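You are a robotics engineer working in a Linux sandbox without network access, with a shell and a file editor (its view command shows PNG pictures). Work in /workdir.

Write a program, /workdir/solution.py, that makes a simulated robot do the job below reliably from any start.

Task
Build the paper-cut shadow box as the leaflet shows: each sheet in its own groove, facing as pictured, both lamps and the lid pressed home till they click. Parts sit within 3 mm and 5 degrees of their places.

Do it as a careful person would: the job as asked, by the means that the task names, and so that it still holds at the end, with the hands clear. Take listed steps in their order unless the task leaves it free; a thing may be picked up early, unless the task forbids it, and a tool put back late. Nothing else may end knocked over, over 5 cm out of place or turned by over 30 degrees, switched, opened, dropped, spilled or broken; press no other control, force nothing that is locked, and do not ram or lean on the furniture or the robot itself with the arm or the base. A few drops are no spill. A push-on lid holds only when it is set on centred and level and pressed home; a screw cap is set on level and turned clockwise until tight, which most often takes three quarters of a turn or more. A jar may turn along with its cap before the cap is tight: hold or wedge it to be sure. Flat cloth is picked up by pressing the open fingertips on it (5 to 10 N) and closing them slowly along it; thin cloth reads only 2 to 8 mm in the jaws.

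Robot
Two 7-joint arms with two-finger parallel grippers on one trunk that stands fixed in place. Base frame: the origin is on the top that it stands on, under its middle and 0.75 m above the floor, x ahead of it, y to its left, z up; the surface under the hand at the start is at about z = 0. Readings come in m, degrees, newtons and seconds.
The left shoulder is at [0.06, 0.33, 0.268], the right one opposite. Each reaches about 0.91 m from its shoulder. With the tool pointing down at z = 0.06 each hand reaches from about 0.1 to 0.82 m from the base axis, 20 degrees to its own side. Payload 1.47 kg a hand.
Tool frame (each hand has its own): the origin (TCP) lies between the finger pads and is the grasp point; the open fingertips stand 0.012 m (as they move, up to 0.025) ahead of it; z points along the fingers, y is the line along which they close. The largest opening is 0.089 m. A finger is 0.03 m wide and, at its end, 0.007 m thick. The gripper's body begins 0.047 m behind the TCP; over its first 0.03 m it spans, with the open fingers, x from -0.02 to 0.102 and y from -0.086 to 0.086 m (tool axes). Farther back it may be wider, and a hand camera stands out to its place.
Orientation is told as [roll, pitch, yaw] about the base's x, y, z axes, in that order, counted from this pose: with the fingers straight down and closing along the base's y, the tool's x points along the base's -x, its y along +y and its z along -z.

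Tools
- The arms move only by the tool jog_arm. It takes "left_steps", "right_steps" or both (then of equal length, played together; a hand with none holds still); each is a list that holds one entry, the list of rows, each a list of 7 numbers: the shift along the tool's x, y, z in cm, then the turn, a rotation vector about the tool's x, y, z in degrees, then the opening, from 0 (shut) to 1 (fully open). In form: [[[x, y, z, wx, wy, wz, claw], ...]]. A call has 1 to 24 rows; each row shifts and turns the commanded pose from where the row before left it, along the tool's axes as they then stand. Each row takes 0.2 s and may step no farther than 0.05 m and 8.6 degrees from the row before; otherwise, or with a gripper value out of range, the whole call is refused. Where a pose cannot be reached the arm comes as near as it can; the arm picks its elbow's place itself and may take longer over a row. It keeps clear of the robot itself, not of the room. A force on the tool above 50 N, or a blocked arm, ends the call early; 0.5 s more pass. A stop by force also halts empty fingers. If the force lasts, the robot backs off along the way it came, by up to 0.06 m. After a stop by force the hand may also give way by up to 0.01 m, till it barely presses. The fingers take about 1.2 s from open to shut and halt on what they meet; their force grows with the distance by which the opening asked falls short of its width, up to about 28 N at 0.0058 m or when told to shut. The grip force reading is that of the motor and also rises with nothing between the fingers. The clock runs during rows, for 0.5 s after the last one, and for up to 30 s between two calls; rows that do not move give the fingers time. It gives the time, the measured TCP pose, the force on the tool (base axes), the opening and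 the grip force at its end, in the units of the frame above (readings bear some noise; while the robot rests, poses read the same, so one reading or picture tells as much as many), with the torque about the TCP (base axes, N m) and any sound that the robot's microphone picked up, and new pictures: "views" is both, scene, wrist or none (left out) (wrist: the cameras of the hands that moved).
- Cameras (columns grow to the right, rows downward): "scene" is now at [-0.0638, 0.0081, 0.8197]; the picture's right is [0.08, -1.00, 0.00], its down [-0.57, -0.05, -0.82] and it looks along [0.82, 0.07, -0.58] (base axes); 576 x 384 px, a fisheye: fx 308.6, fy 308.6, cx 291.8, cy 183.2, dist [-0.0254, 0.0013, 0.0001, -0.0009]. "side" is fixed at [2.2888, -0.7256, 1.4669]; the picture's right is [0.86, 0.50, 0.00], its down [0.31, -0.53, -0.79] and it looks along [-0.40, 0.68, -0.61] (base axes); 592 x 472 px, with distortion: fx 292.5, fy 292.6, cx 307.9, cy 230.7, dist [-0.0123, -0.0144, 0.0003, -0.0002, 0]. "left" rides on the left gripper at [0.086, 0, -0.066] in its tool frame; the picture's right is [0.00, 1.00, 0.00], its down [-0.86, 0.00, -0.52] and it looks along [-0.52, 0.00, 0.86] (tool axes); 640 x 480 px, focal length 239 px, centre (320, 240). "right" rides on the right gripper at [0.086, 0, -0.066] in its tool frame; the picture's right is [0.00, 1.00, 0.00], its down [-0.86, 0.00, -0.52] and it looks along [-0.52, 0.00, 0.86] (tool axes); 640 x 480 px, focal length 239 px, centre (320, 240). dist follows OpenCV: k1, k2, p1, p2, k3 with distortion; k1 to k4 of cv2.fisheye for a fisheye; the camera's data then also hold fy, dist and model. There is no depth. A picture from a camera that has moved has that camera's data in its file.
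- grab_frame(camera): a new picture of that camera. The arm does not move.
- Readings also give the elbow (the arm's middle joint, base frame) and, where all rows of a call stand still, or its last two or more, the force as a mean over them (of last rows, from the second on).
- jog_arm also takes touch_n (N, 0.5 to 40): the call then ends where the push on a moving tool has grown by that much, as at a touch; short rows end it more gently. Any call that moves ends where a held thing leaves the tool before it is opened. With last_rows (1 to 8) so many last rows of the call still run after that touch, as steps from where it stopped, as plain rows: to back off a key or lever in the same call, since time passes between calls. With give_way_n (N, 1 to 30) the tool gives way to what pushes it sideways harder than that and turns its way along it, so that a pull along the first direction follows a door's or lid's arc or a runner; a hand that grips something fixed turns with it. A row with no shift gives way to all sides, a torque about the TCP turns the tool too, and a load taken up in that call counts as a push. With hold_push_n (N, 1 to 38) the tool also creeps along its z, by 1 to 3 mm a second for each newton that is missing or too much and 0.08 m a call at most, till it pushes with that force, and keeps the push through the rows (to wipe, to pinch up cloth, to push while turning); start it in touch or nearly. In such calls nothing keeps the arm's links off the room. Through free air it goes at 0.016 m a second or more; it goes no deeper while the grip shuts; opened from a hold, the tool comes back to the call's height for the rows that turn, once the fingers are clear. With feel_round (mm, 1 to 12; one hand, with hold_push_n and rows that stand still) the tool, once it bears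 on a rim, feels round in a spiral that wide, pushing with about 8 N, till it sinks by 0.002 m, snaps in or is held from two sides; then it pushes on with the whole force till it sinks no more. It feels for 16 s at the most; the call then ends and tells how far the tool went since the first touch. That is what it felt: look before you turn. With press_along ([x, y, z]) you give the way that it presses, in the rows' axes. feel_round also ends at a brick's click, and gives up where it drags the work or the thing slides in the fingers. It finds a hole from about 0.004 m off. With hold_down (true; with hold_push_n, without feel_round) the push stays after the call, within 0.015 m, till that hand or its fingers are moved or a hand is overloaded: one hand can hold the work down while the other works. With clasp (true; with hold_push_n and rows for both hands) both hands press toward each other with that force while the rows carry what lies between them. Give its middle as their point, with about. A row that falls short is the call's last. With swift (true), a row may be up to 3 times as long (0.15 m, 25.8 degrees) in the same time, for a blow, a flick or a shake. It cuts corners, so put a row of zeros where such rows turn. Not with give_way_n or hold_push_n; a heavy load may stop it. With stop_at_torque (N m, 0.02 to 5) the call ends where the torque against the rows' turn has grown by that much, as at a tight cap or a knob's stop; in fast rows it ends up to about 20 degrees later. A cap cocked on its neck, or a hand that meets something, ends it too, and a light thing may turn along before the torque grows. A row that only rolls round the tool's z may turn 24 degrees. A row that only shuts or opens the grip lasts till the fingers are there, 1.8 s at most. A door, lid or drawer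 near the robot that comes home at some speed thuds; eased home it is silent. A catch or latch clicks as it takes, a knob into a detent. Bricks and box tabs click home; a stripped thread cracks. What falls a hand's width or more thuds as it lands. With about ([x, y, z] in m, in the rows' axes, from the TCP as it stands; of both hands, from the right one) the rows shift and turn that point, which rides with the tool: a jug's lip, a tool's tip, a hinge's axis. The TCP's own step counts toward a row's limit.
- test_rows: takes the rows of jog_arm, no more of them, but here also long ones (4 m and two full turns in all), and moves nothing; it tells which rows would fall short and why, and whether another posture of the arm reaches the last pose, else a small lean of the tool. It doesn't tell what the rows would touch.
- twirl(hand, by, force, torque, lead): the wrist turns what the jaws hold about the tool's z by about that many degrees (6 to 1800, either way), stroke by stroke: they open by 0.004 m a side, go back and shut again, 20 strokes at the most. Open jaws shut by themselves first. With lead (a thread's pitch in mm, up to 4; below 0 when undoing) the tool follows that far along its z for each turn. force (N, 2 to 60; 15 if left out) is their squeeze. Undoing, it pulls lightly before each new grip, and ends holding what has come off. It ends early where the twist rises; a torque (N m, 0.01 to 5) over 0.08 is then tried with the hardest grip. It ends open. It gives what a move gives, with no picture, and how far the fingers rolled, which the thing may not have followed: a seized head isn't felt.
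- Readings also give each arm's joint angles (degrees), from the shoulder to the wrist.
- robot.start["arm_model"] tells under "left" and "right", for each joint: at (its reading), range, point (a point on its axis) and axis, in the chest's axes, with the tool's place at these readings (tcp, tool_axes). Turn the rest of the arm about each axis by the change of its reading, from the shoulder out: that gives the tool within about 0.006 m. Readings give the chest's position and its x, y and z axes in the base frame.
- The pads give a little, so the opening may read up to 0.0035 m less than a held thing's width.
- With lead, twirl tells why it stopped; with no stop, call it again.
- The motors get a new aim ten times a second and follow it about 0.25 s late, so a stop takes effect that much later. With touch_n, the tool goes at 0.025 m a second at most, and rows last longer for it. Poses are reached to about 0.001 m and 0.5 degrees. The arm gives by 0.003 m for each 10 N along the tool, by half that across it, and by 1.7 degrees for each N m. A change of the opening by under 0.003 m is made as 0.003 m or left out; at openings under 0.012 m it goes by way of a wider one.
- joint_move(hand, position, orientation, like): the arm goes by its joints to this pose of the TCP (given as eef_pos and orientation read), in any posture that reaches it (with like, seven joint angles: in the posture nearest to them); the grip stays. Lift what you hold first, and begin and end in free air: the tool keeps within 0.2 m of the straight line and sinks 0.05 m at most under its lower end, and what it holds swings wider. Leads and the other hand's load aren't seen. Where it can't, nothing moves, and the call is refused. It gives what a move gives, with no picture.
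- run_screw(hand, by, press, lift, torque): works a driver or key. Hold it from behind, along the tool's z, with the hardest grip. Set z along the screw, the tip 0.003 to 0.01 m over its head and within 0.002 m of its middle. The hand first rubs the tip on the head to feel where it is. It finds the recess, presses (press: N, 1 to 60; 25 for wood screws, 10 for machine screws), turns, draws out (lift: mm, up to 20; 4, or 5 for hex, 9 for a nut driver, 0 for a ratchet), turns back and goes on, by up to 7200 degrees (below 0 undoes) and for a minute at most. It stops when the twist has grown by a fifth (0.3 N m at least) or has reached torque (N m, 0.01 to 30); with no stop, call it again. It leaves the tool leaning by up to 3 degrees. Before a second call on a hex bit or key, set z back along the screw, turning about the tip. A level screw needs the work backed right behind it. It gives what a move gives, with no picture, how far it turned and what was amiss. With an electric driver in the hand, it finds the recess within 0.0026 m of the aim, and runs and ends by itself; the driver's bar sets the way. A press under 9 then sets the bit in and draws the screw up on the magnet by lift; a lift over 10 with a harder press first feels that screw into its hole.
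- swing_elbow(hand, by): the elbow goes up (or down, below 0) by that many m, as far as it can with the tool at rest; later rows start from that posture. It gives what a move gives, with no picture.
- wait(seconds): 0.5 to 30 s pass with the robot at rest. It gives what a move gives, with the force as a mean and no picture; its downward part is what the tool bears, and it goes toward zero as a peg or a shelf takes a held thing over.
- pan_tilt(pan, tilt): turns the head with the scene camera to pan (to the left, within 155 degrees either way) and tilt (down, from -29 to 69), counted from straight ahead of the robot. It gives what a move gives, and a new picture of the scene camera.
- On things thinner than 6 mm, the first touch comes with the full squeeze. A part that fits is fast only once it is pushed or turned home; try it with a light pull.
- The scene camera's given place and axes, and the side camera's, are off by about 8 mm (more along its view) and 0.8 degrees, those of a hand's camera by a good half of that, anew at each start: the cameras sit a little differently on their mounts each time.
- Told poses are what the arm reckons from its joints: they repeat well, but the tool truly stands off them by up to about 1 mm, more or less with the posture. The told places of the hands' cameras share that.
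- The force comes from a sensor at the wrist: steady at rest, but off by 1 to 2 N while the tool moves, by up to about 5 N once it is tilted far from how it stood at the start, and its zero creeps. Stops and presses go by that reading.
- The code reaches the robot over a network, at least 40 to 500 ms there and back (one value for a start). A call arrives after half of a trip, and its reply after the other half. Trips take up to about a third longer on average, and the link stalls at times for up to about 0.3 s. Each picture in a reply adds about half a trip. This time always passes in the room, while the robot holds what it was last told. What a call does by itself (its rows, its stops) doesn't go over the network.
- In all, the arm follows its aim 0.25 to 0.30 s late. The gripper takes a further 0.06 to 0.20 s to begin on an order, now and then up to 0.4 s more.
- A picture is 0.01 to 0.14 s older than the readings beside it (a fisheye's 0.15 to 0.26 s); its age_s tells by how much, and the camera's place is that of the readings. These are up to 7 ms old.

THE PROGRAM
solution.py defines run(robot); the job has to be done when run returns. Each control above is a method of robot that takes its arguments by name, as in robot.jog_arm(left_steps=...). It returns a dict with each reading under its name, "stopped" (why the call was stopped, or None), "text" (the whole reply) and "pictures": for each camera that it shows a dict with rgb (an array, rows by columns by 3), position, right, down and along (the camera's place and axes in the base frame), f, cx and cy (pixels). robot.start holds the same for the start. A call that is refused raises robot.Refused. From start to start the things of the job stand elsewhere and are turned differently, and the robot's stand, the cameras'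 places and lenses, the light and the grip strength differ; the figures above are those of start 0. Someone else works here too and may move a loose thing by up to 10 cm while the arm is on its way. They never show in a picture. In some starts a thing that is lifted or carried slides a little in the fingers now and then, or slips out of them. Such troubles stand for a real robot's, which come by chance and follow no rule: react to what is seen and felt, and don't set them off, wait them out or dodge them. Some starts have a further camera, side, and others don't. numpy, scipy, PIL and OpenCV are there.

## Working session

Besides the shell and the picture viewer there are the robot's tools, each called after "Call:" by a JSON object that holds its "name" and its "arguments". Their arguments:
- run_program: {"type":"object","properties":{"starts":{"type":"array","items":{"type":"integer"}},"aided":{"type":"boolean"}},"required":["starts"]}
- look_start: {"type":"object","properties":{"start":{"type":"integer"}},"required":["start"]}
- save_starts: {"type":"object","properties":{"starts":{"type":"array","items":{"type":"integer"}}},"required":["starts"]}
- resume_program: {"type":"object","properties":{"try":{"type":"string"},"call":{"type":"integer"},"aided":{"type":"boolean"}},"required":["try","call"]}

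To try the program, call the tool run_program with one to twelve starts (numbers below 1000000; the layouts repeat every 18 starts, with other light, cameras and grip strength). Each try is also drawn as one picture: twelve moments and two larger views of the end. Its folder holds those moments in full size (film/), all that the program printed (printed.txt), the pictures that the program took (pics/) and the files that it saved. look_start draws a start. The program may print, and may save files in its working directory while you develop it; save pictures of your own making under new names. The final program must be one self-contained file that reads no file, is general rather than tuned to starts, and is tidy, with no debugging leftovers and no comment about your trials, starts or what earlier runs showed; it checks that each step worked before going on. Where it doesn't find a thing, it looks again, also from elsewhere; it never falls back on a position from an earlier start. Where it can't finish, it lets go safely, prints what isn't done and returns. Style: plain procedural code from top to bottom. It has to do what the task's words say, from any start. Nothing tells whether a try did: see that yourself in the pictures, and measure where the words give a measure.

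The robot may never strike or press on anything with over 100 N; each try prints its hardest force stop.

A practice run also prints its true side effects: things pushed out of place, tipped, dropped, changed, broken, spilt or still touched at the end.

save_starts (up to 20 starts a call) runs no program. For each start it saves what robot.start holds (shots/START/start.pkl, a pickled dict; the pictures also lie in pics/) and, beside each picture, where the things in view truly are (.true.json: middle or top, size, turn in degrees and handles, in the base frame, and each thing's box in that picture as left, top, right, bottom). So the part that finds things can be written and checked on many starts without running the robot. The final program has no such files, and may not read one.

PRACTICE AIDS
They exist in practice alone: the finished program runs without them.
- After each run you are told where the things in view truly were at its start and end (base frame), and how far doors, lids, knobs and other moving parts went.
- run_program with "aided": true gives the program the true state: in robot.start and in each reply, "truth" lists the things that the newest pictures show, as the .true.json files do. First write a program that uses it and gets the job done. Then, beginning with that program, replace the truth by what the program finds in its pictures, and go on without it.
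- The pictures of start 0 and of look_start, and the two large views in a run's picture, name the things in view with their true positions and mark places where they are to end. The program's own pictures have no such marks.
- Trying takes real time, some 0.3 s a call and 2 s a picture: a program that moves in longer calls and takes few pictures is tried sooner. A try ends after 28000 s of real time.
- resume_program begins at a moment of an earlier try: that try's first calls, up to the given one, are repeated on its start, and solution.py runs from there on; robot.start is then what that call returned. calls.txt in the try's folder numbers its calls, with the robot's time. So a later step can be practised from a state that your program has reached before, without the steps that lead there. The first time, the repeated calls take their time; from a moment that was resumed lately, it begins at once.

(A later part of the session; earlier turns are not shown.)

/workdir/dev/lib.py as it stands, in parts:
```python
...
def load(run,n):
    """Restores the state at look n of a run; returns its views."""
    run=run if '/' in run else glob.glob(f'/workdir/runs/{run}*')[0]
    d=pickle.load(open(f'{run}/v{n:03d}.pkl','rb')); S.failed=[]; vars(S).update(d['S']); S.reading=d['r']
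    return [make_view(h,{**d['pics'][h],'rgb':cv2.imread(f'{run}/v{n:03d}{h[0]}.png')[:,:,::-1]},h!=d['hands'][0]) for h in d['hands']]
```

```bash
cd /workdir; python - <<'E'
import pickle,glob,numpy as np,os
from scipy.spatial.transform import Rotation as R
for d in sorted(glob.glob('runs/0[34]*_start*')):
    fs=sorted(glob.glob(d+'/v*.pkl'))
    if not fs: continue
    rows=[]
    for f in fs:
        try: p=pickle.load(open(f,'rb'))
        except Exception as e: continue
        t=p['r'].get('truth')
        if not t: continue
        held=p['S']['held'].get('left')
        L=[(round(x['yaw'],1),round(x['centre'][2],3),round(x['centre'][1],2),round(x['tilt'],1)) for x in t if 'lamp' in x['name']]
        rows.append((os.path.basename(f)[:4],held and held[0][:3],round(p['r']['left_orientation'][2],1),L))
    if any(abs(y-93)>3 and z>0.07 and tl<20 for r in rows for y,z,_,tl in r[3]):
        print('==',d)
        last=None
        for r in rows[:40]:
            if r[3] and (r[1] or last): print('  ',r)
            last=r[1]
E
```

```text
== runs/030_start1
   ('v016', 'fir', -177.1, [(93.0, 0.195, 0.01, 0), (93.0, 0.061, 0.32, 0)])
   ('v017', 'fir', -177.2, [(93.0, 0.092, 0.01, 1), (93.0, 0.061, 0.32, 0)])
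   ('v018', None, -176.8, [(93.0, 0.073, 0.01, 0), (93.0, 0.061, 0.32, 0)])
   ('v024', 'sec', -176.9, [(93.0, 0.073, 0.01, 0), (143.0, 0.196, 0.08, 0)])
   ('v025', 'sec', -176.9, [(93.0, 0.073, 0.01, 0), (143.0, 0.092, 0.08, 0)])
   ('v026', 'sec', -176.9, [(93.0, 0.073, 0.01, 0), (143.0, 0.092, 0.08, 0)])
   ('v027', 'sec', -176.9, [(93.0, 0.073, 0.01, 0), (143.0, 0.092, 0.08, 0)])
   ('v028', 'sec', -176.9, [(93.0, 0.073, 0.01, 0), (143.0, 0.092, 0.08, 1)])
   ('v029', None, 3.4, [(93.0, 0.073, 0.01, 0), (143.0, 0.073, 0.08, 0)])
== runs/030_start4
   ('v016', 'fir', -176.6, [(93.0, 0.195, 0.01, 0), (93.0, 0.061, 0.32, 0)])
   ('v017', 'fir', -177.1, [(93.0, 0.092, 0.01, 1), (93.0, 0.061, 0.32, 0)])
   ('v018', 'fir', -177.1, [(93.0, 0.092, 0.01, 1), (93.0, 0.061, 0.32, 0)])
   ('v019', None, -176.9, [(92.0, 0.073, 0.01, 0), (93.0, 0.061, 0.32, 0)])
   ('v025', 'sec', -176.9, [(91.0, 0.073, 0.01, 0), (-7.0, 0.197, 0.08, 0)])
   ('v026', 'sec', -178.3, [(91.0, 0.073, 0.01, 0), (-8.0, 0.196, 0.09, 0)])
   ('v027', 'sec', -178.3, [(91.0, 0.073, 0.01, 0), (-8.0, 0.093, 0.09, 0)])
   ('v028', None, 1.9, [(91.0, 0.073, 0.01, 0), (-8.0, 0.073, 0.09, 0)])
== runs/030_start6
   ('v016', 'fir', -176.4, [(93.0, 0.195, -0.04, 0), (93.0, 0.061, 0.27, 0)])
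   ('v017', 'fir', -176.5, [(93.0, 0.092, -0.04, 1), (93.0, 0.061, 0.27, 0)])
   ('v018', 'fir', -176.5, [(93.0, 0.092, -0.04, 1), (93.0, 0.061, 0.27, 0)])
   ('v019', None, -176.9, [(93.0, 0.073, -0.04, 0), (93.0, 0.061, 0.27, 0)])
   ('v025', 'sec', -177.1, [(93.0, 0.073, -0.04, 0), (-84.0, 0.197, 0.04, 0)])
   ('v026', 'sec', -177.1, [(93.0, 0.073, -0.04, 0), (-84.0, 0.092, 0.04, 1)])
   ('v027', None, 3.3, [(93.0, 0.073, -0.04, 0), (-85.0, 0.073, 0.03, 0)])
== runs/030_start7
   ('v017', 'fir', -176.6, [(93.0, 0.197, -0.09, 1), (93.0, 0.061, 0.22, 0)])
   ('v018', 'fir', -176.6, [(93.0, 0.091, -0.09, 0), (93.0, 0.061, 0.22, 0)])
   ('v019', 'fir', -176.6, [(93.0, 0.091, -0.09, 0), (93.0, 0.061, 0.22, 0)])
   ('v020', None, -176.6, [(93.0, 0.073, -0.09, 0), (93.0, 0.061, 0.22, 0)])
   ('v026', 'sec', -176.8, [(93.0, 0.073, -0.09, 0), (89.0, 0.196, -0.01, 0)])
   ('v027', 'sec', -176.8, [(93.0, 0.073, -0.09, 0), (89.0, 0.093, -0.01, 1)])
   ('v028', None, 3.4, [(93.0, 0.073, -0.09, 0), (89.0, 0.073, -0.02, 0)])
== runs/031_start16
   ('v016', 'fir', -176.9, [(93.0, 0.196, -0.04, 1), (93.0, 0.061, 0.27, 0)])
   ('v017', 'fir', -176.9, [(101.0, 0.092, -0.04, 0), (93.0, 0.061, 0.27, 0)])
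   ('v018', None, -176.9, [(101.0, 0.073, -0.04, 0), (93.0, 0.061, 0.27, 0)])
   ('v019', 'sec', -176.9, [(101.0, 0.073, -0.04, 0), (93.0, 0.196, 0.04, 0)])
   ('v020', 'sec', -176.9, [(101.0, 0.073, -0.04, 0), (93.0, 0.091, 0.03, 1)])
   ('v021', None, 3.0, [(101.0, 0.073, -0.04, 0), (93.0, 0.073, 0.03, 0)])
== runs/031_start9
   ('v016', 'fir', -176.7, [(93.0, 0.198, 0.01, 0), (93.0, 0.061, 0.32, 0)])
   ('v017', 'fir', -177.2, [(93.0, 0.092, 0.01, 1), (93.0, 0.061, 0.32, 0)])
   ('v018', None, -176.8, [(93.0, 0.073, 0.01, 0), (93.0, 0.061, 0.32, 0)])
   ('v019', 'sec', -176.8, [(93.0, 0.073, 0.01, 0), (100.0, 0.196, 0.08, 0)])
   ('v020', 'sec', -176.8, [(93.0, 0.073, 0.01, 0), (100.0, 0.093, 0.08, 0)])
   ('v021', None, 3.5, [(93.0, 0.073, 0.01, 0), (100.0, 0.073, 0.08, 0)])
== runs/032_start1
   ('v016', 'fir', -168.7, [(101.0, 0.197, -0.02, 0), (93.0, 0.061, 0.32, 0)])
   ('v017', 'fir', -176.7, [(93.0, 0.195, 0.01, 0), (93.0, 0.061, 0.32, 0)])
   ('v018', 'fir', -176.7, [(93.0, 0.092, 0.01, 0), (93.0, 0.061, 0.32, 0)])
   ('v019', None, -177.1, [(93.0, 0.073, 0.01, 0), (93.0, 0.061, 0.32, 0)])
   ('v020', 'sec', -176.7, [(93.0, 0.073, 0.01, 0), (93.0, 0.196, 0.09, 0)])
   ('v021', 'sec', -176.6, [(93.0, 0.073, 0.01, 0), (93.0, 0.093, 0.08, 1)])
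   ('v022', 'sec', -176.6, [(93.0, 0.073, 0.01, 0), (93.0, 0.092, 0.08, 0)])
   ('v023', None, 3.4, [(93.0, 0.073, 0.01, 0), (93.0, 0.073, 0.08, 0)])
== runs/032_start14
   ('v021', 'fir', 174.4, [(85.0, 0.195, -0.06, 1), (93.0, 0.061, 0.22, 0)])
   ('v022', 'fir', -177.3, [(93.0, 0.195, -0.09, 1), (93.0, 0.061, 0.22, 0)])
   ('v023', 'fir', -176.8, [(94.0, 0.093, -0.09, 0), (93.0, 0.061, 0.22, 0)])
   ('v024', None, -176.9, [(94.0, 0.073, -0.09, 0), (93.0, 0.061, 0.22, 0)])
   ('v030', 'sec', -176.8, [(94.0, 0.073, -0.09, 0), (93.0, 0.196, -0.01, 0)])
   ('v031', 'sec', -176.8, [(94.0, 0.073, -0.09, 0), (93.0, 0.091, -0.01, 0)])
   ('v032', None, 3.3, [(94.0, 0.073, -0.09, 0), (93.0, 0.073, -0.02, 0)])
== runs/032_start15
   ('v016', 'fir', -169.0, [(101.0, 0.195, 0.0, 0), (93.0, 0.061, 0.27, 0)])
   ('v017', 'fir', -176.9, [(93.0, 0.196, -0.04, 0), (93.0, 0.061, 0.27, 0)])
   ('v018', 'fir', -176.9, [(93.0, 0.093, -0.04, 0), (93.0, 0.061, 0.27, 0)])
   ('v019', None, -176.5, [(93.0, 0.073, -0.04, 0), (93.0, 0.061, 0.27, 0)])
   ('v020', 'sec', -176.4, [(93.0, 0.073, -0.04, 0), (94.0, 0.196, 0.04, 0)])
   ('v021', 'sec', -176.4, [(93.0, 0.073, -0.04, 0), (94.0, 0.092, 0.04, 0)])
   ('v022', 'sec', -176.4, [(93.0, 0.073, -0.04, 0), (94.0, 0.092, 0.04, 0)])
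   ('v023', 'sec', -176.9, [(93.0, 0.073, -0.04, 0), (93.0, 0.092, 0.03, 0)])
   ('v024', None, 3.3, [(93.0, 0.073, -0.04, 0), (93.0, 0.073, 0.03, 0)])
== runs/032_start16
   ('v016', 'fir', -176.8, [(101.0, 0.196, -0.04, 1), (93.0, 0.061, 0.27, 0)])
   ('v017', 'fir', -176.8, [(101.0, 0.093, -0.04, 0), (93.0, 0.061, 0.27, 0)])
   ('v018', None, -176.8, [(101.0, 0.073, -0.04, 0), (93.0, 0.061, 0.27, 0)])
   ('v019', 'sec', -176.8, [(101.0, 0.073, -0.04, 0), (93.0, 0.195, 0.04, 0)])
   ('v020', 'sec', -176.8, [(101.0, 0.073, -0.04, 0), (93.0, 0.091, 0.03, 1)])
   ('v021', None, 3.4, [(101.0, 0.073, -0.04, 0), (93.0, 0.073, 0.03, 0)])
== runs/032_start3
   ('v016', 'fir', -169.5, [(101.0, 0.198, 0.02, 1), (93.0, 0.061, 0.32, 0)])
   ('v017', 'fir', -176.7, [(93.0, 0.196, 0.01, 1), (93.0, 0.061, 0.32, 0)])
   ('v018', 'fir', -177.2, [(93.0, 0.092, 0.01, 1), (93.0, 0.061, 0.32, 0)])
   ('v019', None, -176.7, [(93.0, 0.073, 0.01, 0), (93.0, 0.061, 0.32, 0)])
   ('v025', 'sec', -176.8, [(93.0, 0.073, 0.01, 0), (88.0, 0.196, 0.09, 0)])
   ('v026', 'sec', -176.8, [(93.0, 0.073, 0.01, 0), (88.0, 0.092, 0.08, 0)])
   ('v027', None, 3.3, [(93.0, 0.073, 0.01, 0), (88.0, 0.073, 0.08, 0)])
== runs/033_start1
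   ('v016', 'fir', -166.1, [(112.0, 0.196, -0.04, 0), (93.0, 0.061, 0.32, 0)])
   ('v017', 'fir', -176.5, [(102.0, 0.196, 0.01, 1), (93.0, 0.061, 0.32, 0)])
   ('v018', 'fir', -177.0, [(102.0, 0.092, 0.01, 1), (93.0, 0.061, 0.32, 0)])
   ('v019', None, -176.4, [(102.0, 0.073, 0.01, 0), (93.0, 0.061, 0.32, 0)])
   ('v020', 'sec', -176.9, [(102.0, 0.073, 0.01, 0), (93.0, 0.197, 0.09, 0)])
   ('v021', 'sec', -176.9, [(102.0, 0.073, 0.01, 0), (98.0, 0.091, 0.09, 1)])
   ('v022', None, 3.6, [(102.0, 0.073, 0.01, 0), (98.0, 0.073, 0.08, 0)])
== runs/033_start14
   ('v016', 'fir', -170.5, [(100.0, 0.195, -0.08, 1), (93.0, 0.061, 0.22, 0)])
   ('v017', 'fir', -176.7, [(93.0, 0.196, -0.09, 0), (93.0, 0.061, 0.22, 0)])
   ('v018', 'fir', -176.7, [(93.0, 0.091, -0.09, 0), (93.0, 0.061, 0.22, 0)])
   ('v019', 'fir', -176.7, [(93.0, 0.092, -0.09, 0), (93.0, 0.061, 0.22, 0)])
   ('v020', None, -176.7, [(93.0, 0.073, -0.09, 0), (93.0, 0.061, 0.22, 0)])
   ('v021', 'sec', -176.7, [(93.0, 0.073, -0.09, 0), (93.0, 0.199, -0.02, 0)])
   ('v022', 'sec', -176.7, [(93.0, 0.073, -0.09, 0), (93.0, 0.091, -0.02, 0)])
   ('v023', 'sec', -176.7, [(93.0, 0.073, -0.09, 0), (93.0, 0.091, -0.02, 0)])
   ('v024', None, 3.3, [(93.0, 0.073, -0.09, 0), (93.0, 0.073, -0.02, 0)])
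== runs/033_start2
   ('v017', 'fir', -173.6, [(97.0, 0.197, -0.12, 0), (93.0, 0.061, 0.27, 0)])
   ('v018', 'fir', -176.9, [(93.0, 0.196, -0.04, 0), (93.0, 0.061, 0.27, 0)])
   ('v019', 'fir', -176.9, [(93.0, 0.092, -0.04, 0), (93.0, 0.061, 0.27, 0)])
   ('v020', None, -176.6, [(93.0, 0.073, -0.04, 0), (93.0, 0.061, 0.27, 0)])
   ('v021', 'sec', -176.6, [(93.0, 0.073, -0.04, 0), (93.0, 0.196, 0.04, 0)])
   ('v022', 'sec', -176.6, [(93.0, 0.073, -0.04, 0), (93.0, 0.092, 0.03, 1)])
   ('v023', 'sec', -176.6, [(93.0, 0.073, -0.04, 0), (93.0, 0.092, 0.03, 1)])
   ('v024', 'sec', -176.6, [(93.0, 0.073, -0.04, 0), (93.0, 0.092, 0.04, 1)])
   ('v025', 'sec', -176.6, [(93.0, 0.073, -0.04, 0), (93.0, 0.092, 0.04, 1)])
   ('v026', None, 3.5, [(93.0, 0.073, -0.04, 0), (93.0, 0.073, 0.03, 0)])
== runs/033_start5
   ('v027', 'fir', -176.2, [(139.0, 0.023, 0.15, 90), (89.0, 0.197, -0.06, 1)])
   ('v028', 'fir', -176.7, [(139.0, 0.023, 0.15, 90), (89.0, 0.091, -0.06, 1)])
   ('v029', None, 9.8, [(139.0, 0.022, 0.15, 90), (88.0, 0.073, -0.06, 0)])
   ('v034', 'sec', -176.9, [(-65.0, 0.195, 0.01, 0), (88.0, 0.073, -0.06, 0)])
   ('v035', 'sec', -176.9, [(-65.0, 0.092, 0.01, 1), (88.0, 0.073, -0.06, 0)])
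   ('v036', None, 3.7, [(-65.0, 0.073, 0.01, 0), (88.0, 0.073, -0.06, 0)])
== runs/038_start1
   ('v016', 'fir', -176.4, [(88.0, 0.197, 0.01, 0), (93.0, 0.061, 0.32, 0)])
   ('v017', 'fir', -176.4, [(88.0, 0.091, 0.01, 0), (93.0, 0.061, 0.32, 0)])
   ('v018', None, -176.5, [(88.0, 0.073, 0.01, 0), (93.0, 0.061, 0.32, 0)])
   ('v019', 'sec', -176.5, [(88.0, 0.073, 0.01, 0), (93.0, 0.197, 0.09, 0)])
   ('v020', 'sec', -176.0, [(88.0, 0.073, 0.01, 0), (88.0, 0.092, 0.08, 0)])
   ('v021', None, 3.4, [(88.0, 0.073, 0.01, 0), (88.0, 0.073, 0.08, 0)])
== runs/038_start3
   ('v016', 'fir', -176.8, [(99.0, 0.197, 0.01, 0), (93.0, 0.061, 0.32, 0)])
   ('v017', 'fir', -176.8, [(99.0, 0.092, 0.01, 1), (93.0, 0.061, 0.32, 0)])
   ('v018', None, -176.7, [(99.0, 0.073, 0.01, 0), (93.0, 0.061, 0.32, 0)])
   ('v019', 'sec', -176.7, [(99.0, 0.073, 0.01, 0), (93.0, 0.196, 0.08, 0)])
   ('v020', 'sec', -176.7, [(99.0, 0.073, 0.01, 0), (93.0, 0.093, 0.09, 0)])
   ('v021', 'sec', -176.7, [(99.0, 0.073, 0.01, 0), (93.0, 0.093, 0.09, 0)])
   ('v022', None, 3.4, [(99.0, 0.073, 0.01, 0), (93.0, 0.073, 0.08, 0)])
== runs/038_start9
   ('v016', 'fir', -176.3, [(93.0, 0.199, 0.01, 0), (93.0, 0.061, 0.32, 0)])
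   ('v017', 'fir', -176.3, [(93.0, 0.196, 0.01, 0), (93.0, 0.061, 0.32, 0)])
   ('v018', 'fir', -176.3, [(93.0, 0.092, 0.01, 1), (93.0, 0.061, 0.32, 0)])
   ('v019', None, -177.0, [(93.0, 0.073, 0.01, 0), (93.0, 0.061, 0.32, 0)])
   ('v020', 'sec', -176.9, [(93.0, 0.073, 0.01, 0), (101.0, 0.196, 0.08, 0)])
   ('v021', 'sec', -176.9, [(93.0, 0.073, 0.01, 0), (101.0, 0.092, 0.09, 0)])
   ('v022', 'sec', -176.9, [(93.0, 0.073, 0.01, 0), (101.0, 0.092, 0.09, 0)])
   ('v023', 'sec', -176.9, [(93.0, 0.073, 0.01, 0), (101.0, 0.092, 0.09, 0)])
   ('v024', 'sec', -176.9, [(93.0, 0.073, 0.01, 0), (101.0, 0.092, 0.09, 0)])
   ('v025', None, 3.5, [(93.0, 0.073, 0.01, 0), (101.0, 0.073, 0.08, 0)])
== runs/039_start1
   ('v016', 'fir', -176.8, [(93.0, 0.196, 0.01, 1), (93.0, 0.061, 0.32, 0)])
   ('v017', 'fir', -177.3, [(93.0, 0.091, 0.01, 1), (93.0, 0.061, 0.32, 0)])
   ('v018', None, -176.4, [(93.0, 0.073, 0.01, 0), (93.0, 0.061, 0.32, 0)])
   ('v019', 'sec', -176.8, [(93.0, 0.073, 0.01, 0), (93.0, 0.196, 0.09, 0)])
   ('v020', 'sec', -176.8, [(93.0, 0.073, 0.01, 0), (102.0, 0.092, 0.08, 0)])
   ('v021', None, 3.4, [(93.0, 0.073, 0.01, 0), (102.0, 0.073, 0.08, 0)])
== runs/039_start5
   ('v026', 'fir', -176.4, [(139.0, 0.023, 0.15, 90), (91.0, 0.196, -0.06, 0)])
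   ('v027', 'fir', -176.9, [(139.0, 0.023, 0.15, 90), (91.0, 0.092, -0.06, 1)])
   ('v028', None, 9.8, [(139.0, 0.022, 0.15, 90), (91.0, 0.073, -0.06, 0)])
   ('v033', 'sec', -176.9, [(-65.0, 0.196, 0.01, 1), (91.0, 0.073, -0.06, 0)])
   ('v034', 'sec', -176.9, [(-65.0, 0.091, 0.01, 1), (91.0, 0.073, -0.06, 0)])
   ('v035', None, 3.0, [(-65.0, 0.073, 0.01, 0), (91.0, 0.073, -0.06, 0)])
== runs/040_start1
   ('v016', 'fir', -176.7, [(93.0, 0.196, 0.01, 0), (93.0, 0.061, 0.32, 0)])
   ('v017', 'fir', -176.7, [(93.0, 0.093, 0.01, 1), (93.0, 0.061, 0.32, 0)])
   ('v018', None, -176.9, [(93.0, 0.073, 0.01, 0), (93.0, 0.061, 0.32, 0)])
   ('v019', 'sec', -176.6, [(93.0, 0.073, 0.01, 0), (87.0, 0.197, 0.09, 0)])
   ('v020', 'sec', -176.6, [(93.0, 0.073, 0.01, 0), (87.0, 0.093, 0.09, 0)])
   ('v021', None, 3.5, [(93.0, 0.073, 0.01, 0), (86.0, 0.073, 0.08, 0)])
== runs/040_start3
   ('v016', 'fir', -176.8, [(86.0, 0.197, 0.01, 0), (93.0, 0.061, 0.32, 0)])
   ('v017', 'fir', -176.8, [(85.0, 0.089, 0.01, 0), (93.0, 0.061, 0.32, 0)])
   ('v018', None, -176.4, [(85.0, 0.073, 0.01, 0), (93.0, 0.061, 0.32, 0)])
   ('v019', 'sec', -176.8, [(85.0, 0.073, 0.01, 0), (93.0, 0.196, 0.08, 1)])
   ('v020', 'sec', -176.8, [(85.0, 0.073, 0.01, 0), (93.0, 0.091, 0.08, 0)])
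   ('v021', None, 3.3, [(85.0, 0.073, 0.01, 0), (93.0, 0.073, 0.08, 0)])
== runs/040_start5
   ('v027', 'fir', -176.8, [(139.0, 0.023, 0.15, 90), (89.0, 0.199, -0.06, 0)])
   ('v028', 'fir', -177.0, [(139.0, 0.023, 0.15, 90), (89.0, 0.196, -0.06, 1)])
   ('v029', 'fir', -177.0, [(139.0, 0.023, 0.15, 90), (89.0, 0.093, -0.06, 0)])
   ('v030', None, 9.5, [(139.0, 0.022, 0.15, 90), (88.0, 0.073, -0.06, 0)])
   ('v035', 'sec', -177.4, [(-66.0, 0.195, 0.01, 1), (88.0, 0.073, -0.06, 0)])
   ('v036', 'sec', -177.3, [(-66.0, 0.092, 0.01, 0), (88.0, 0.073, -0.06, 0)])
   ('v037', None, 3.2, [(-66.0, 0.073, 0.01, 0), (88.0, 0.073, -0.06, 0)])
== runs/041_start1
   ('v017', 'fir', -176.8, [(98.0, 0.197, 0.01, 1), (93.0, 0.061, 0.32, 0)])
   ('v018', 'fir', -176.8, [(98.0, 0.092, 0.01, 0), (93.0, 0.061, 0.32, 0)])
   ('v019', 'fir', -176.8, [(98.0, 0.092, 0.01, 0), (93.0, 0.061, 0.32, 0)])
   ('v020', 'fir', -176.8, [(98.0, 0.092, 0.01, 0), (93.0, 0.061, 0.32, 0)])
   ('v021', None, -176.5, [(98.0, 0.073, 0.01, 0), (93.0, 0.061, 0.32, 0)])
   ('v022', 'sec', -176.5, [(98.0, 0.073, 0.01, 0), (93.0, 0.196, 0.08, 0)])
   ('v023', 'sec', -176.5, [(98.0, 0.073, 0.01, 0), (93.0, 0.092, 0.08, 0)])
   ('v024', None, 3.3, [(98.0, 0.073, 0.01, 0), (93.0, 0.073, 0.08, 0)])
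```

```bash
cd /workdir; ls runs/044_start146 runs/044_start146/film; ls view | grep -i leaf | head; ls pics | head; cat > /tmp/measure.py <<'E'
import numpy as np
# end positions as told after each try (mm): frame; gold, black, blue, green, purple, orange, white; lamps; lid
T={
135:((510,50),[(567,53),(555,52),(542,52),(529,51),(516,50),(503,49),(490,50)],[(468,12),(464,84)],(510,50)),
136:((561,50),[(618,53),(606,53),(593,51),(580,51),(567,51),(554,50),(541,48)],[(515,84)],(560,50)),
137:((560,-50),[(618,-46),(605,-46),(592,-47),(580,-48),(567,-48),(554,-49),(541,-50)],[(514,-16)],(560,-50)),
138:((560,51),[(618,54),(605,54),(593,53),(579,51),(567,50),(553,50),(540,50)],[],(560,51)),
139:((611,50),[(669,54),(656,53),(643,52),(630,51),(617,51),(605,49),(592,48)],[(569,12),(565,83)],(612,50)),
140:((510,-50),[(568,-48),(555,-47),(542,-49),(529,-50),(516,-51),(503,-51),(490,-50)],[(468,-88),(464,-16)],(510,-50)),
141:((511,0),[(569,4),(556,3),(543,2),(530,1),(517,1),(504,1),(491,-1)],[(469,-38),(465,33)],(511,0)),
149:((655,-26),[(713,-24),(700,-23),(688,-25),(675,-26),(661,-26),(649,-27),(636,-27)],[(609,8),(613,-64)],(655,-26)),
142:((610,0),[(668,4),(655,3),(642,2),(630,1),(616,1),(603,1),(590,0)],[],(610,0)),
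143:((659,0),[(717,3),(704,2),(690,2),(678,1),(665,1),(652,-1),(639,-1)],[(617,-38),(613,34)],(659,0)),
144:((610,51),[(668,55),(656,53),(643,53),(629,52),(616,50),(603,50),(591,50)],[(568,12),(564,84)],(611,50)),
145:((511,50),[(569,53),(555,54),(543,52),(530,52),(517,50),(504,50),(491,49)],[(465,84)],(511,50)),
146:((610,0),[(668,3),(655,4),(643,2),(630,1),(617,1),(604,0),(591,0)],[(568,-38),(564,34)],(611,1)),
147:((560,50),[(618,53),(606,53),(592,52),(580,51),(566,51),(554,49),(541,49)],[(518,12),(514,84)],(560,50)),
148:((560,50),[(618,54),(605,52),(592,51),(579,51),(566,50),(553,49),(541,48)],[(514,84)],(560,50)),
150:((610,0),[(669,3),(655,4),(642,2),(630,0),(616,0),(604,1),(591,-1)],[(569,-38),(564,34)],(611,0))}
a=np.radians(3);R=np.array([[np.cos(a),np.sin(a)],[-np.sin(a),np.cos(a)]])
for s,(f,sh,la,lid) in T.items():
    rel=lambda p:R@(np.array(p)-f)
    print(s,'sheets %.1f'%max(np.linalg.norm(rel(p)-(58-13*i,0)) for i,p in enumerate(sh)),'lamps',[round(float(np.linalg.norm(abs(rel(p))-(44,36))),1) for p in la],'lid %.1f'%np.linalg.norm(rel(lid)))
E
python /tmp/measure.py; for d in runs/043_* runs/044_*; do cmp -s $d/solution.py solution.py || echo differs $d; done; awk 'length>120' solution.py | wc -l; python -m pyflakes solution.py 2>&1 | head -3
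```

```text
runs/044_start146:
calls.txt
film
film.png
pics
printed.txt
solution.py

runs/044_start146/film:
00_0s.png
01_28s.png
02_59s.png
03_86s.png
04_114s.png
05_144s.png
06_192s.png
07_241s.png
08_300s.png
09_372s.png
10_499s.png
11_602s.png
135 sheets 1.0 lamps [0.3, 0.4] lid 0.0
136 sheets 1.0 lamps [0.4] lid 1.0
137 sheets 2.0 lamps [0.4] lid 0.0
138 sheets 1.7 lamps [] lid 0.0
139 sheets 1.4 lamps [0.3, 0.7] lid 1.0
140 sheets 1.3 lamps [0.3, 0.4] lid 0.0
141 sheets 1.4 lamps [0.3, 0.7] lid 0.0
149 sheets 1.4 lamps [0.4, 0.3] lid 0.0
142 sheets 1.4 lamps [] lid 0.0
143 sheets 1.0 lamps [0.3, 0.4] lid 0.0
144 sheets 1.3 lamps [0.7, 0.7] lid 1.4
145 sheets 1.9 lamps [0.4] lid 0.0
146 sheets 1.6 lamps [0.3, 0.4] lid 1.4
147 sheets 1.2 lamps [0.3, 0.4] lid 0.0
148 sheets 1.4 lamps [0.4] lid 0.0
150 sheets 1.7 lamps [1.1, 0.4] lid 1.0
0
python3.13: No module named pyflakes
```

```bash
cd /workdir; ls -t view | head -80 | tr '\n' ' '; echo; ls -tr view | head -40 | tr '\n' ' '; echo; ls runs/044_start146/pics | head -30 | tr '\n' ' '
```

```text
m.png a.png b.png ra_L02.png ra_L00.png ra_L01.png ra_L08.png ra_L14.png ra_L13.png ra_L12.png li_L00.png li_L01.png li_L06.png li_L09.png li_L07.png li_lid0.png li_lamp0.png la_L01.png la_L11.png la_L10.png la_L09.png la_L07.png la_lid0.png la_lamp1.png la_lamp0.png la_l1f.png la_l0f.png la_l1e.png la_l0e.png la_l1d.png la_l0d.png la_l1b.png la_l0b.png la_l1a.png la_l0a.png face5.png face4.png face3.png face2.png face1.png face0.png a.jpg fr_L13.png fr_L12.png fr_L11.png fr_L10.png fr_L09.png fr_L08.png fr_L07.png fr_L06.png fr_L05.png fr_L04.png fr_L03.png fr_L02.png fr_L01.png fr_L00.png c.jpg b.jpg right1.jpg right0.jpg left1.jpg left0.jpg scene1.jpg scene0.jpg 
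scene0.jpg scene1.jpg left0.jpg left1.jpg right0.jpg right1.jpg b.jpg c.jpg fr_L00.png fr_L01.png fr_L02.png fr_L03.png fr_L04.png fr_L05.png fr_L06.png fr_L07.png fr_L08.png fr_L09.png fr_L10.png fr_L11.png fr_L12.png fr_L13.png a.jpg face0.png face1.png face2.png face3.png face4.png face5.png la_l0a.png la_l1a.png la_l0b.png la_l1b.png la_l0d.png la_l1d.png la_l0e.png la_l1e.png la_l0f.png la_l1f.png la_lamp0.png 
000_left.json 000_left.png 000_right.json 000_right.png 000_scene.json 000_scene.png 000_side.json 000_side.png 006_left.json 006_left.png 008_left.json 008_left.png 011_left.json 011_left.png 013_left.json 013_left.png 016_left.json 016_left.png 019_left.json 019_left.png 024_left.json 024_left.png 028_right.json 028_right.png 030_right.json 030_right.png 033_right.json 033_right.png 036_right.json 036_right.png 
```

```bash
cd /workdir; python - <<'E'
import cv2,numpy as np,json,glob
# rectify the leaflet from the wrist picture that faces it best, for four tries
out=[]
for s,(x,y,yaw) in {'044_start146':(.264,.016,92),'044_start150':(.268,.073,88),'043_start139':(.286,.089,89),'044_start147':(.208,-.023,102)}.items():
    best=None
    for j in sorted(glob.glob(f'runs/{s}/pics/*_left.json')+glob.glob(f'runs/{s}/pics/*_right.json')):
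        c=json.load(open(j)); p=np.array(c['position']); M=np.array([c['right'],c['down'],c['along']])
        q=M@(np.array([x+.03,y,.14])-p)
        if q[2]<.1: continue
        u=q[:2]/q[2]*239
        if abs(u[0])>200 or abs(u[1])>150: continue
        d=p-np.array([x+.03,y,.14]); sc=d@np.array([.8,0,.6])/np.linalg.norm(d)**2
        if best is None or sc>best[0]: best=(sc,j,u)
    im=cv2.imread(best[1][:-4]+'png'); print(best)
    out.append(im)
cv2.imwrite('view/leaf4.png',np.vstack([np.hstack(out[:2]),np.hstack(out[2:])]))
E
```

```text
(np.float64(2.2417502210280777), 'runs/044_start146/pics/033_right.json', array([-196.32562172,   46.23626848]))
(np.float64(2.5891036913863257), 'runs/044_start150/pics/027_left.json', array([166.46921274,  31.67190313]))
(np.float64(2.4694009510691703), 'runs/043_start139/pics/027_left.json', array([193.45082605,   9.84700369]))
(np.float64(1.9974906919757824), 'runs/044_start147/pics/034_right.json', array([-145.62903494,   80.71157099]))
```

View /workdir/view/leaf4.png

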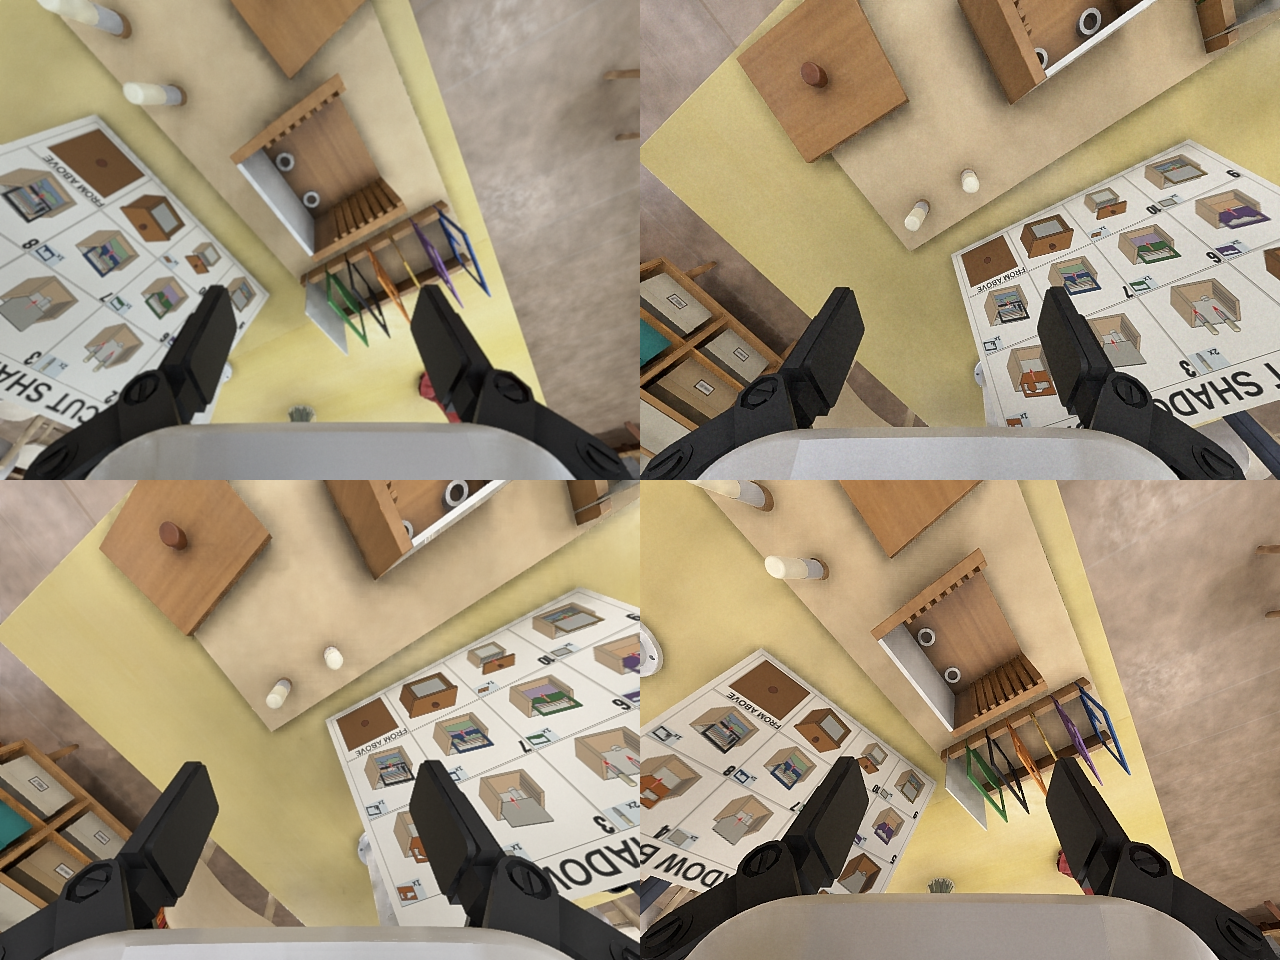

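```bash
cd /workdir; python - <<'E'
import cv2,numpy as np,json,glob,os
tiles=[]
for s in ('043_start149','044_start142','044_start145','044_start146','044_start148'):
    js=sorted(glob.glob(f'runs/{s}/pics/*_right.json'),key=lambda j:int(os.path.basename(j).split('_')[0]))
    n=[int(os.path.basename(j).split('_')[0]) for j in js]
    solo=[not os.path.exists(j.replace('right','left')) for j in js]
    z=[json.load(open(j))['position'][2] for j in js]
    calls=[l.split() for l in open(f'runs/{s}/calls.txt')]
    i=8
    while i<len(js)-3:
        if all(solo[i:i+4]) and all(.33<v<.39 for v in z[i:i+4]) and n[i]>75:
            print(s,'search at call',n[i],'picture before',n[i-1],[c[3][:4]+c[1] for c in calls[n[i-1]-1:n[i]]])
            row=[cv2.resize(cv2.imread(js[k][:-4]+'png'),(400,300)) for k in (i-1,i,i+1)]
            cv2.putText(row[0],s[4:],(5,20),0,.7,(0,0,255),2); tiles.append(np.hstack(row)); i+=4
        else: i+=1
cv2.imwrite('view/slips.png',np.vstack(tiles))
E
```

```text
044_start142 search at call 255 picture before 245 ['jog_428.0', 'jog_429.2', 'jog_430.1', 'jog_433.6', 'jog_435.5', 'jog_436.9', 'jog_438.5', 'join443.6', 'jog_445.2', 'jog_446.1', 'jog_447.8']
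044_start145 search at call 239 picture before 230 ['jog_393.6', 'jog_394.4', 'jog_395.5', 'jog_398.1', 'jog_398.9', 'jog_399.9', 'jog_401.9', 'jog_403.7', 'jog_404.7', 'jog_406.5']
044_start146 search at call 133 picture before 122 ['jog_225.7', 'jog_226.7', 'jog_228.9', 'jog_230.7', 'jog_231.5', 'jog_232.6', 'jog_233.4', 'jog_236.4', 'jog_240.2', 'jog_241.2', 'jog_242.2', 'jog_243.4']
044_start146 search at call 286 picture before 274 ['jog_499.0', 'jog_499.8', 'jog_503.4', 'jog_504.2', 'jog_507.8', 'jog_508.6', 'jog_513.4', 'jog_514.4', 'join518.9', 'jog_520.7', 'jog_524.1', 'jog_525.0', 'jog_526.3']
044_start146 search at call 316 picture before 292 ['jog_535.6', 'jog_536.7', 'jog_537.5', 'jog_538.5', 'jog_539.3', 'jog_542.4', 'jog_546.2', 'jog_547.5', 'jog_548.5', 'jog_549.7', 'jog_550.5', 'jog_554.2', 'jog_556.2', 'jog_557.6', 'jog_559.2', 'join564.1', 'jog_565.9', 'jog_566.7', 'jog_568.4', 'jog_569.2', 'jog_570.9', 'jog_573.1', 'jog_575.3', 'jog_576.3', 'jog_579.5']
044_start148 search at call 243 picture before 234 ['jog_437.7', 'jog_440.4', 'jog_441.3', 'jog_442.7', 'jog_444.6', 'jog_446.2', 'jog_447.3', 'jog_449.2', 'jog_451.2', 'jog_452.1']
```

View /workdir/view/slips.png

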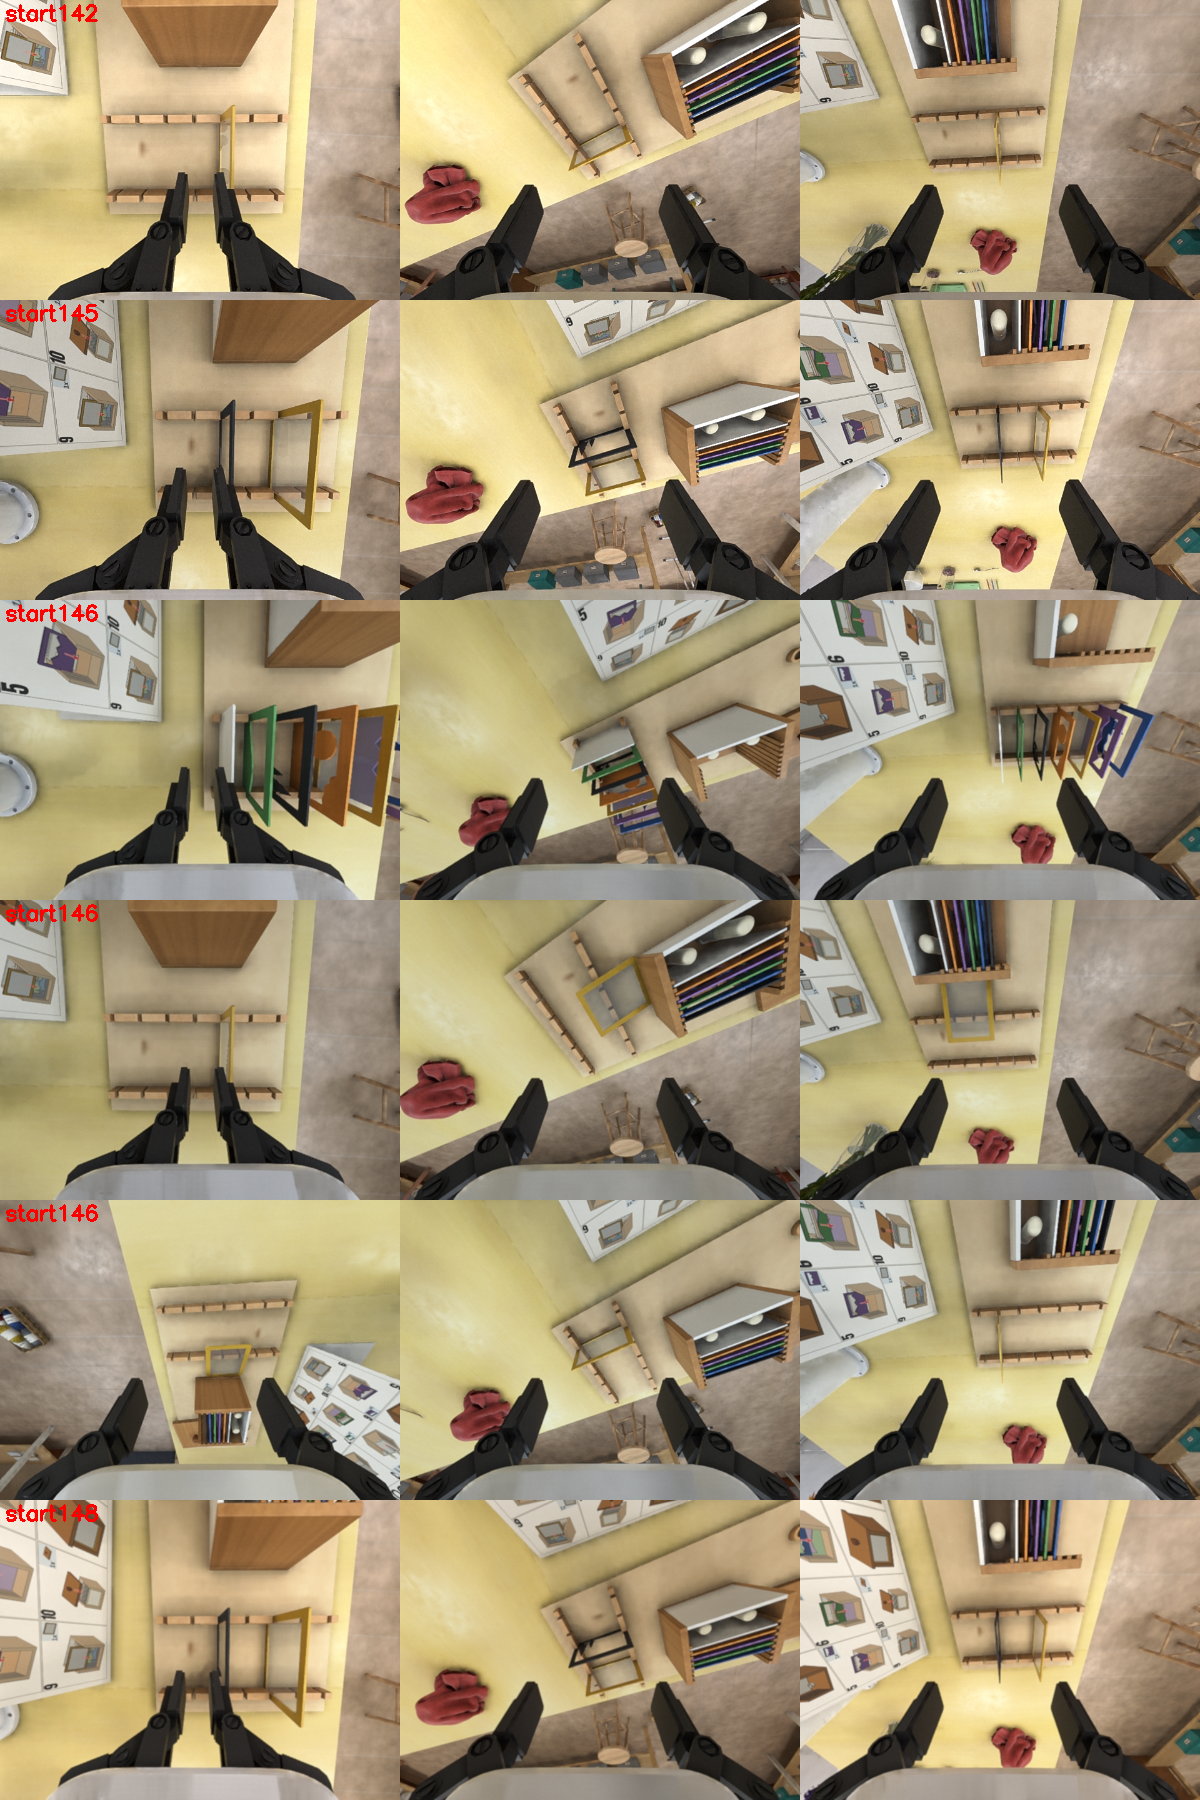

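```bash
cd /workdir; python - <<'E'
import cv2,numpy as np,json,glob,os
s='043_start149'
js=sorted(glob.glob(f'runs/{s}/pics/*_right.json'),key=lambda j:int(os.path.basename(j).split('_')[0]))
n=[int(os.path.basename(j).split('_')[0]) for j in js]
solo=[not os.path.exists(j.replace('right','left')) for j in js]
i=next(i for i in range(len(js)-5) if n[i]>170 and all(solo[i:i+5]))
print(n[i-1:i+7])
t=[cv2.resize(cv2.imread(js[k][:-4]+'png'),(400,300)) for k in range(i,i+6)]
cv2.imwrite('view/slip149.png',np.vstack([np.hstack(t[:3]),np.hstack(t[3:])]))
E
cmp solution.py runs/044_start150/solution.py && echo "solution.py is the version that was tried"
```

```text
[245, 248, 260, 264, 267, 269, 275, 283]
solution.py is the version that was tried
```

View /workdir/view/slip149.png

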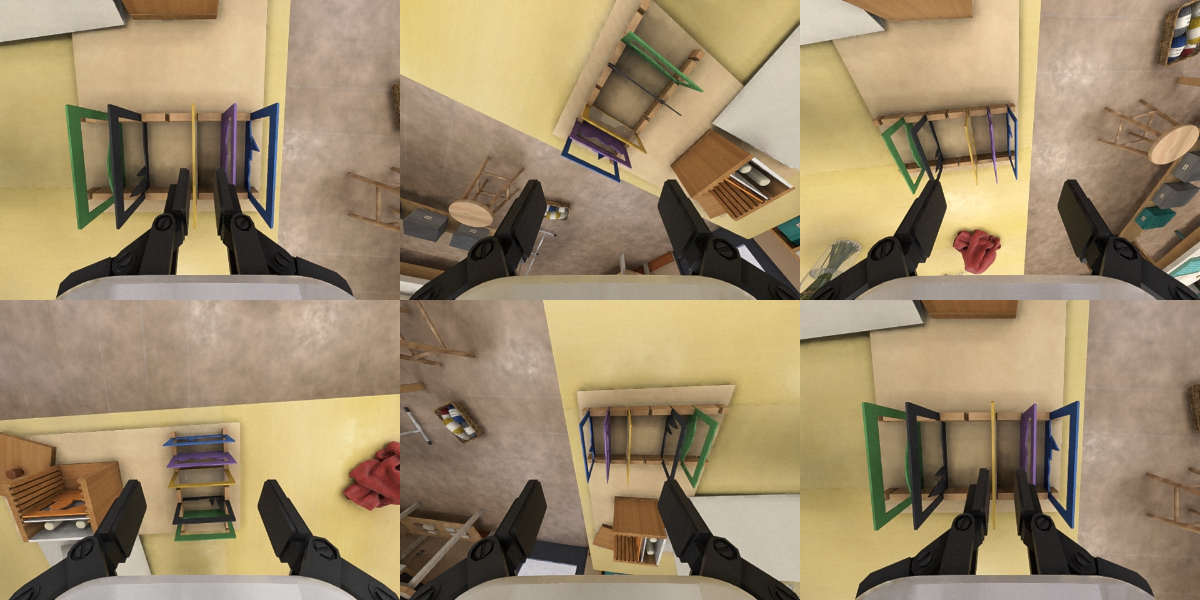

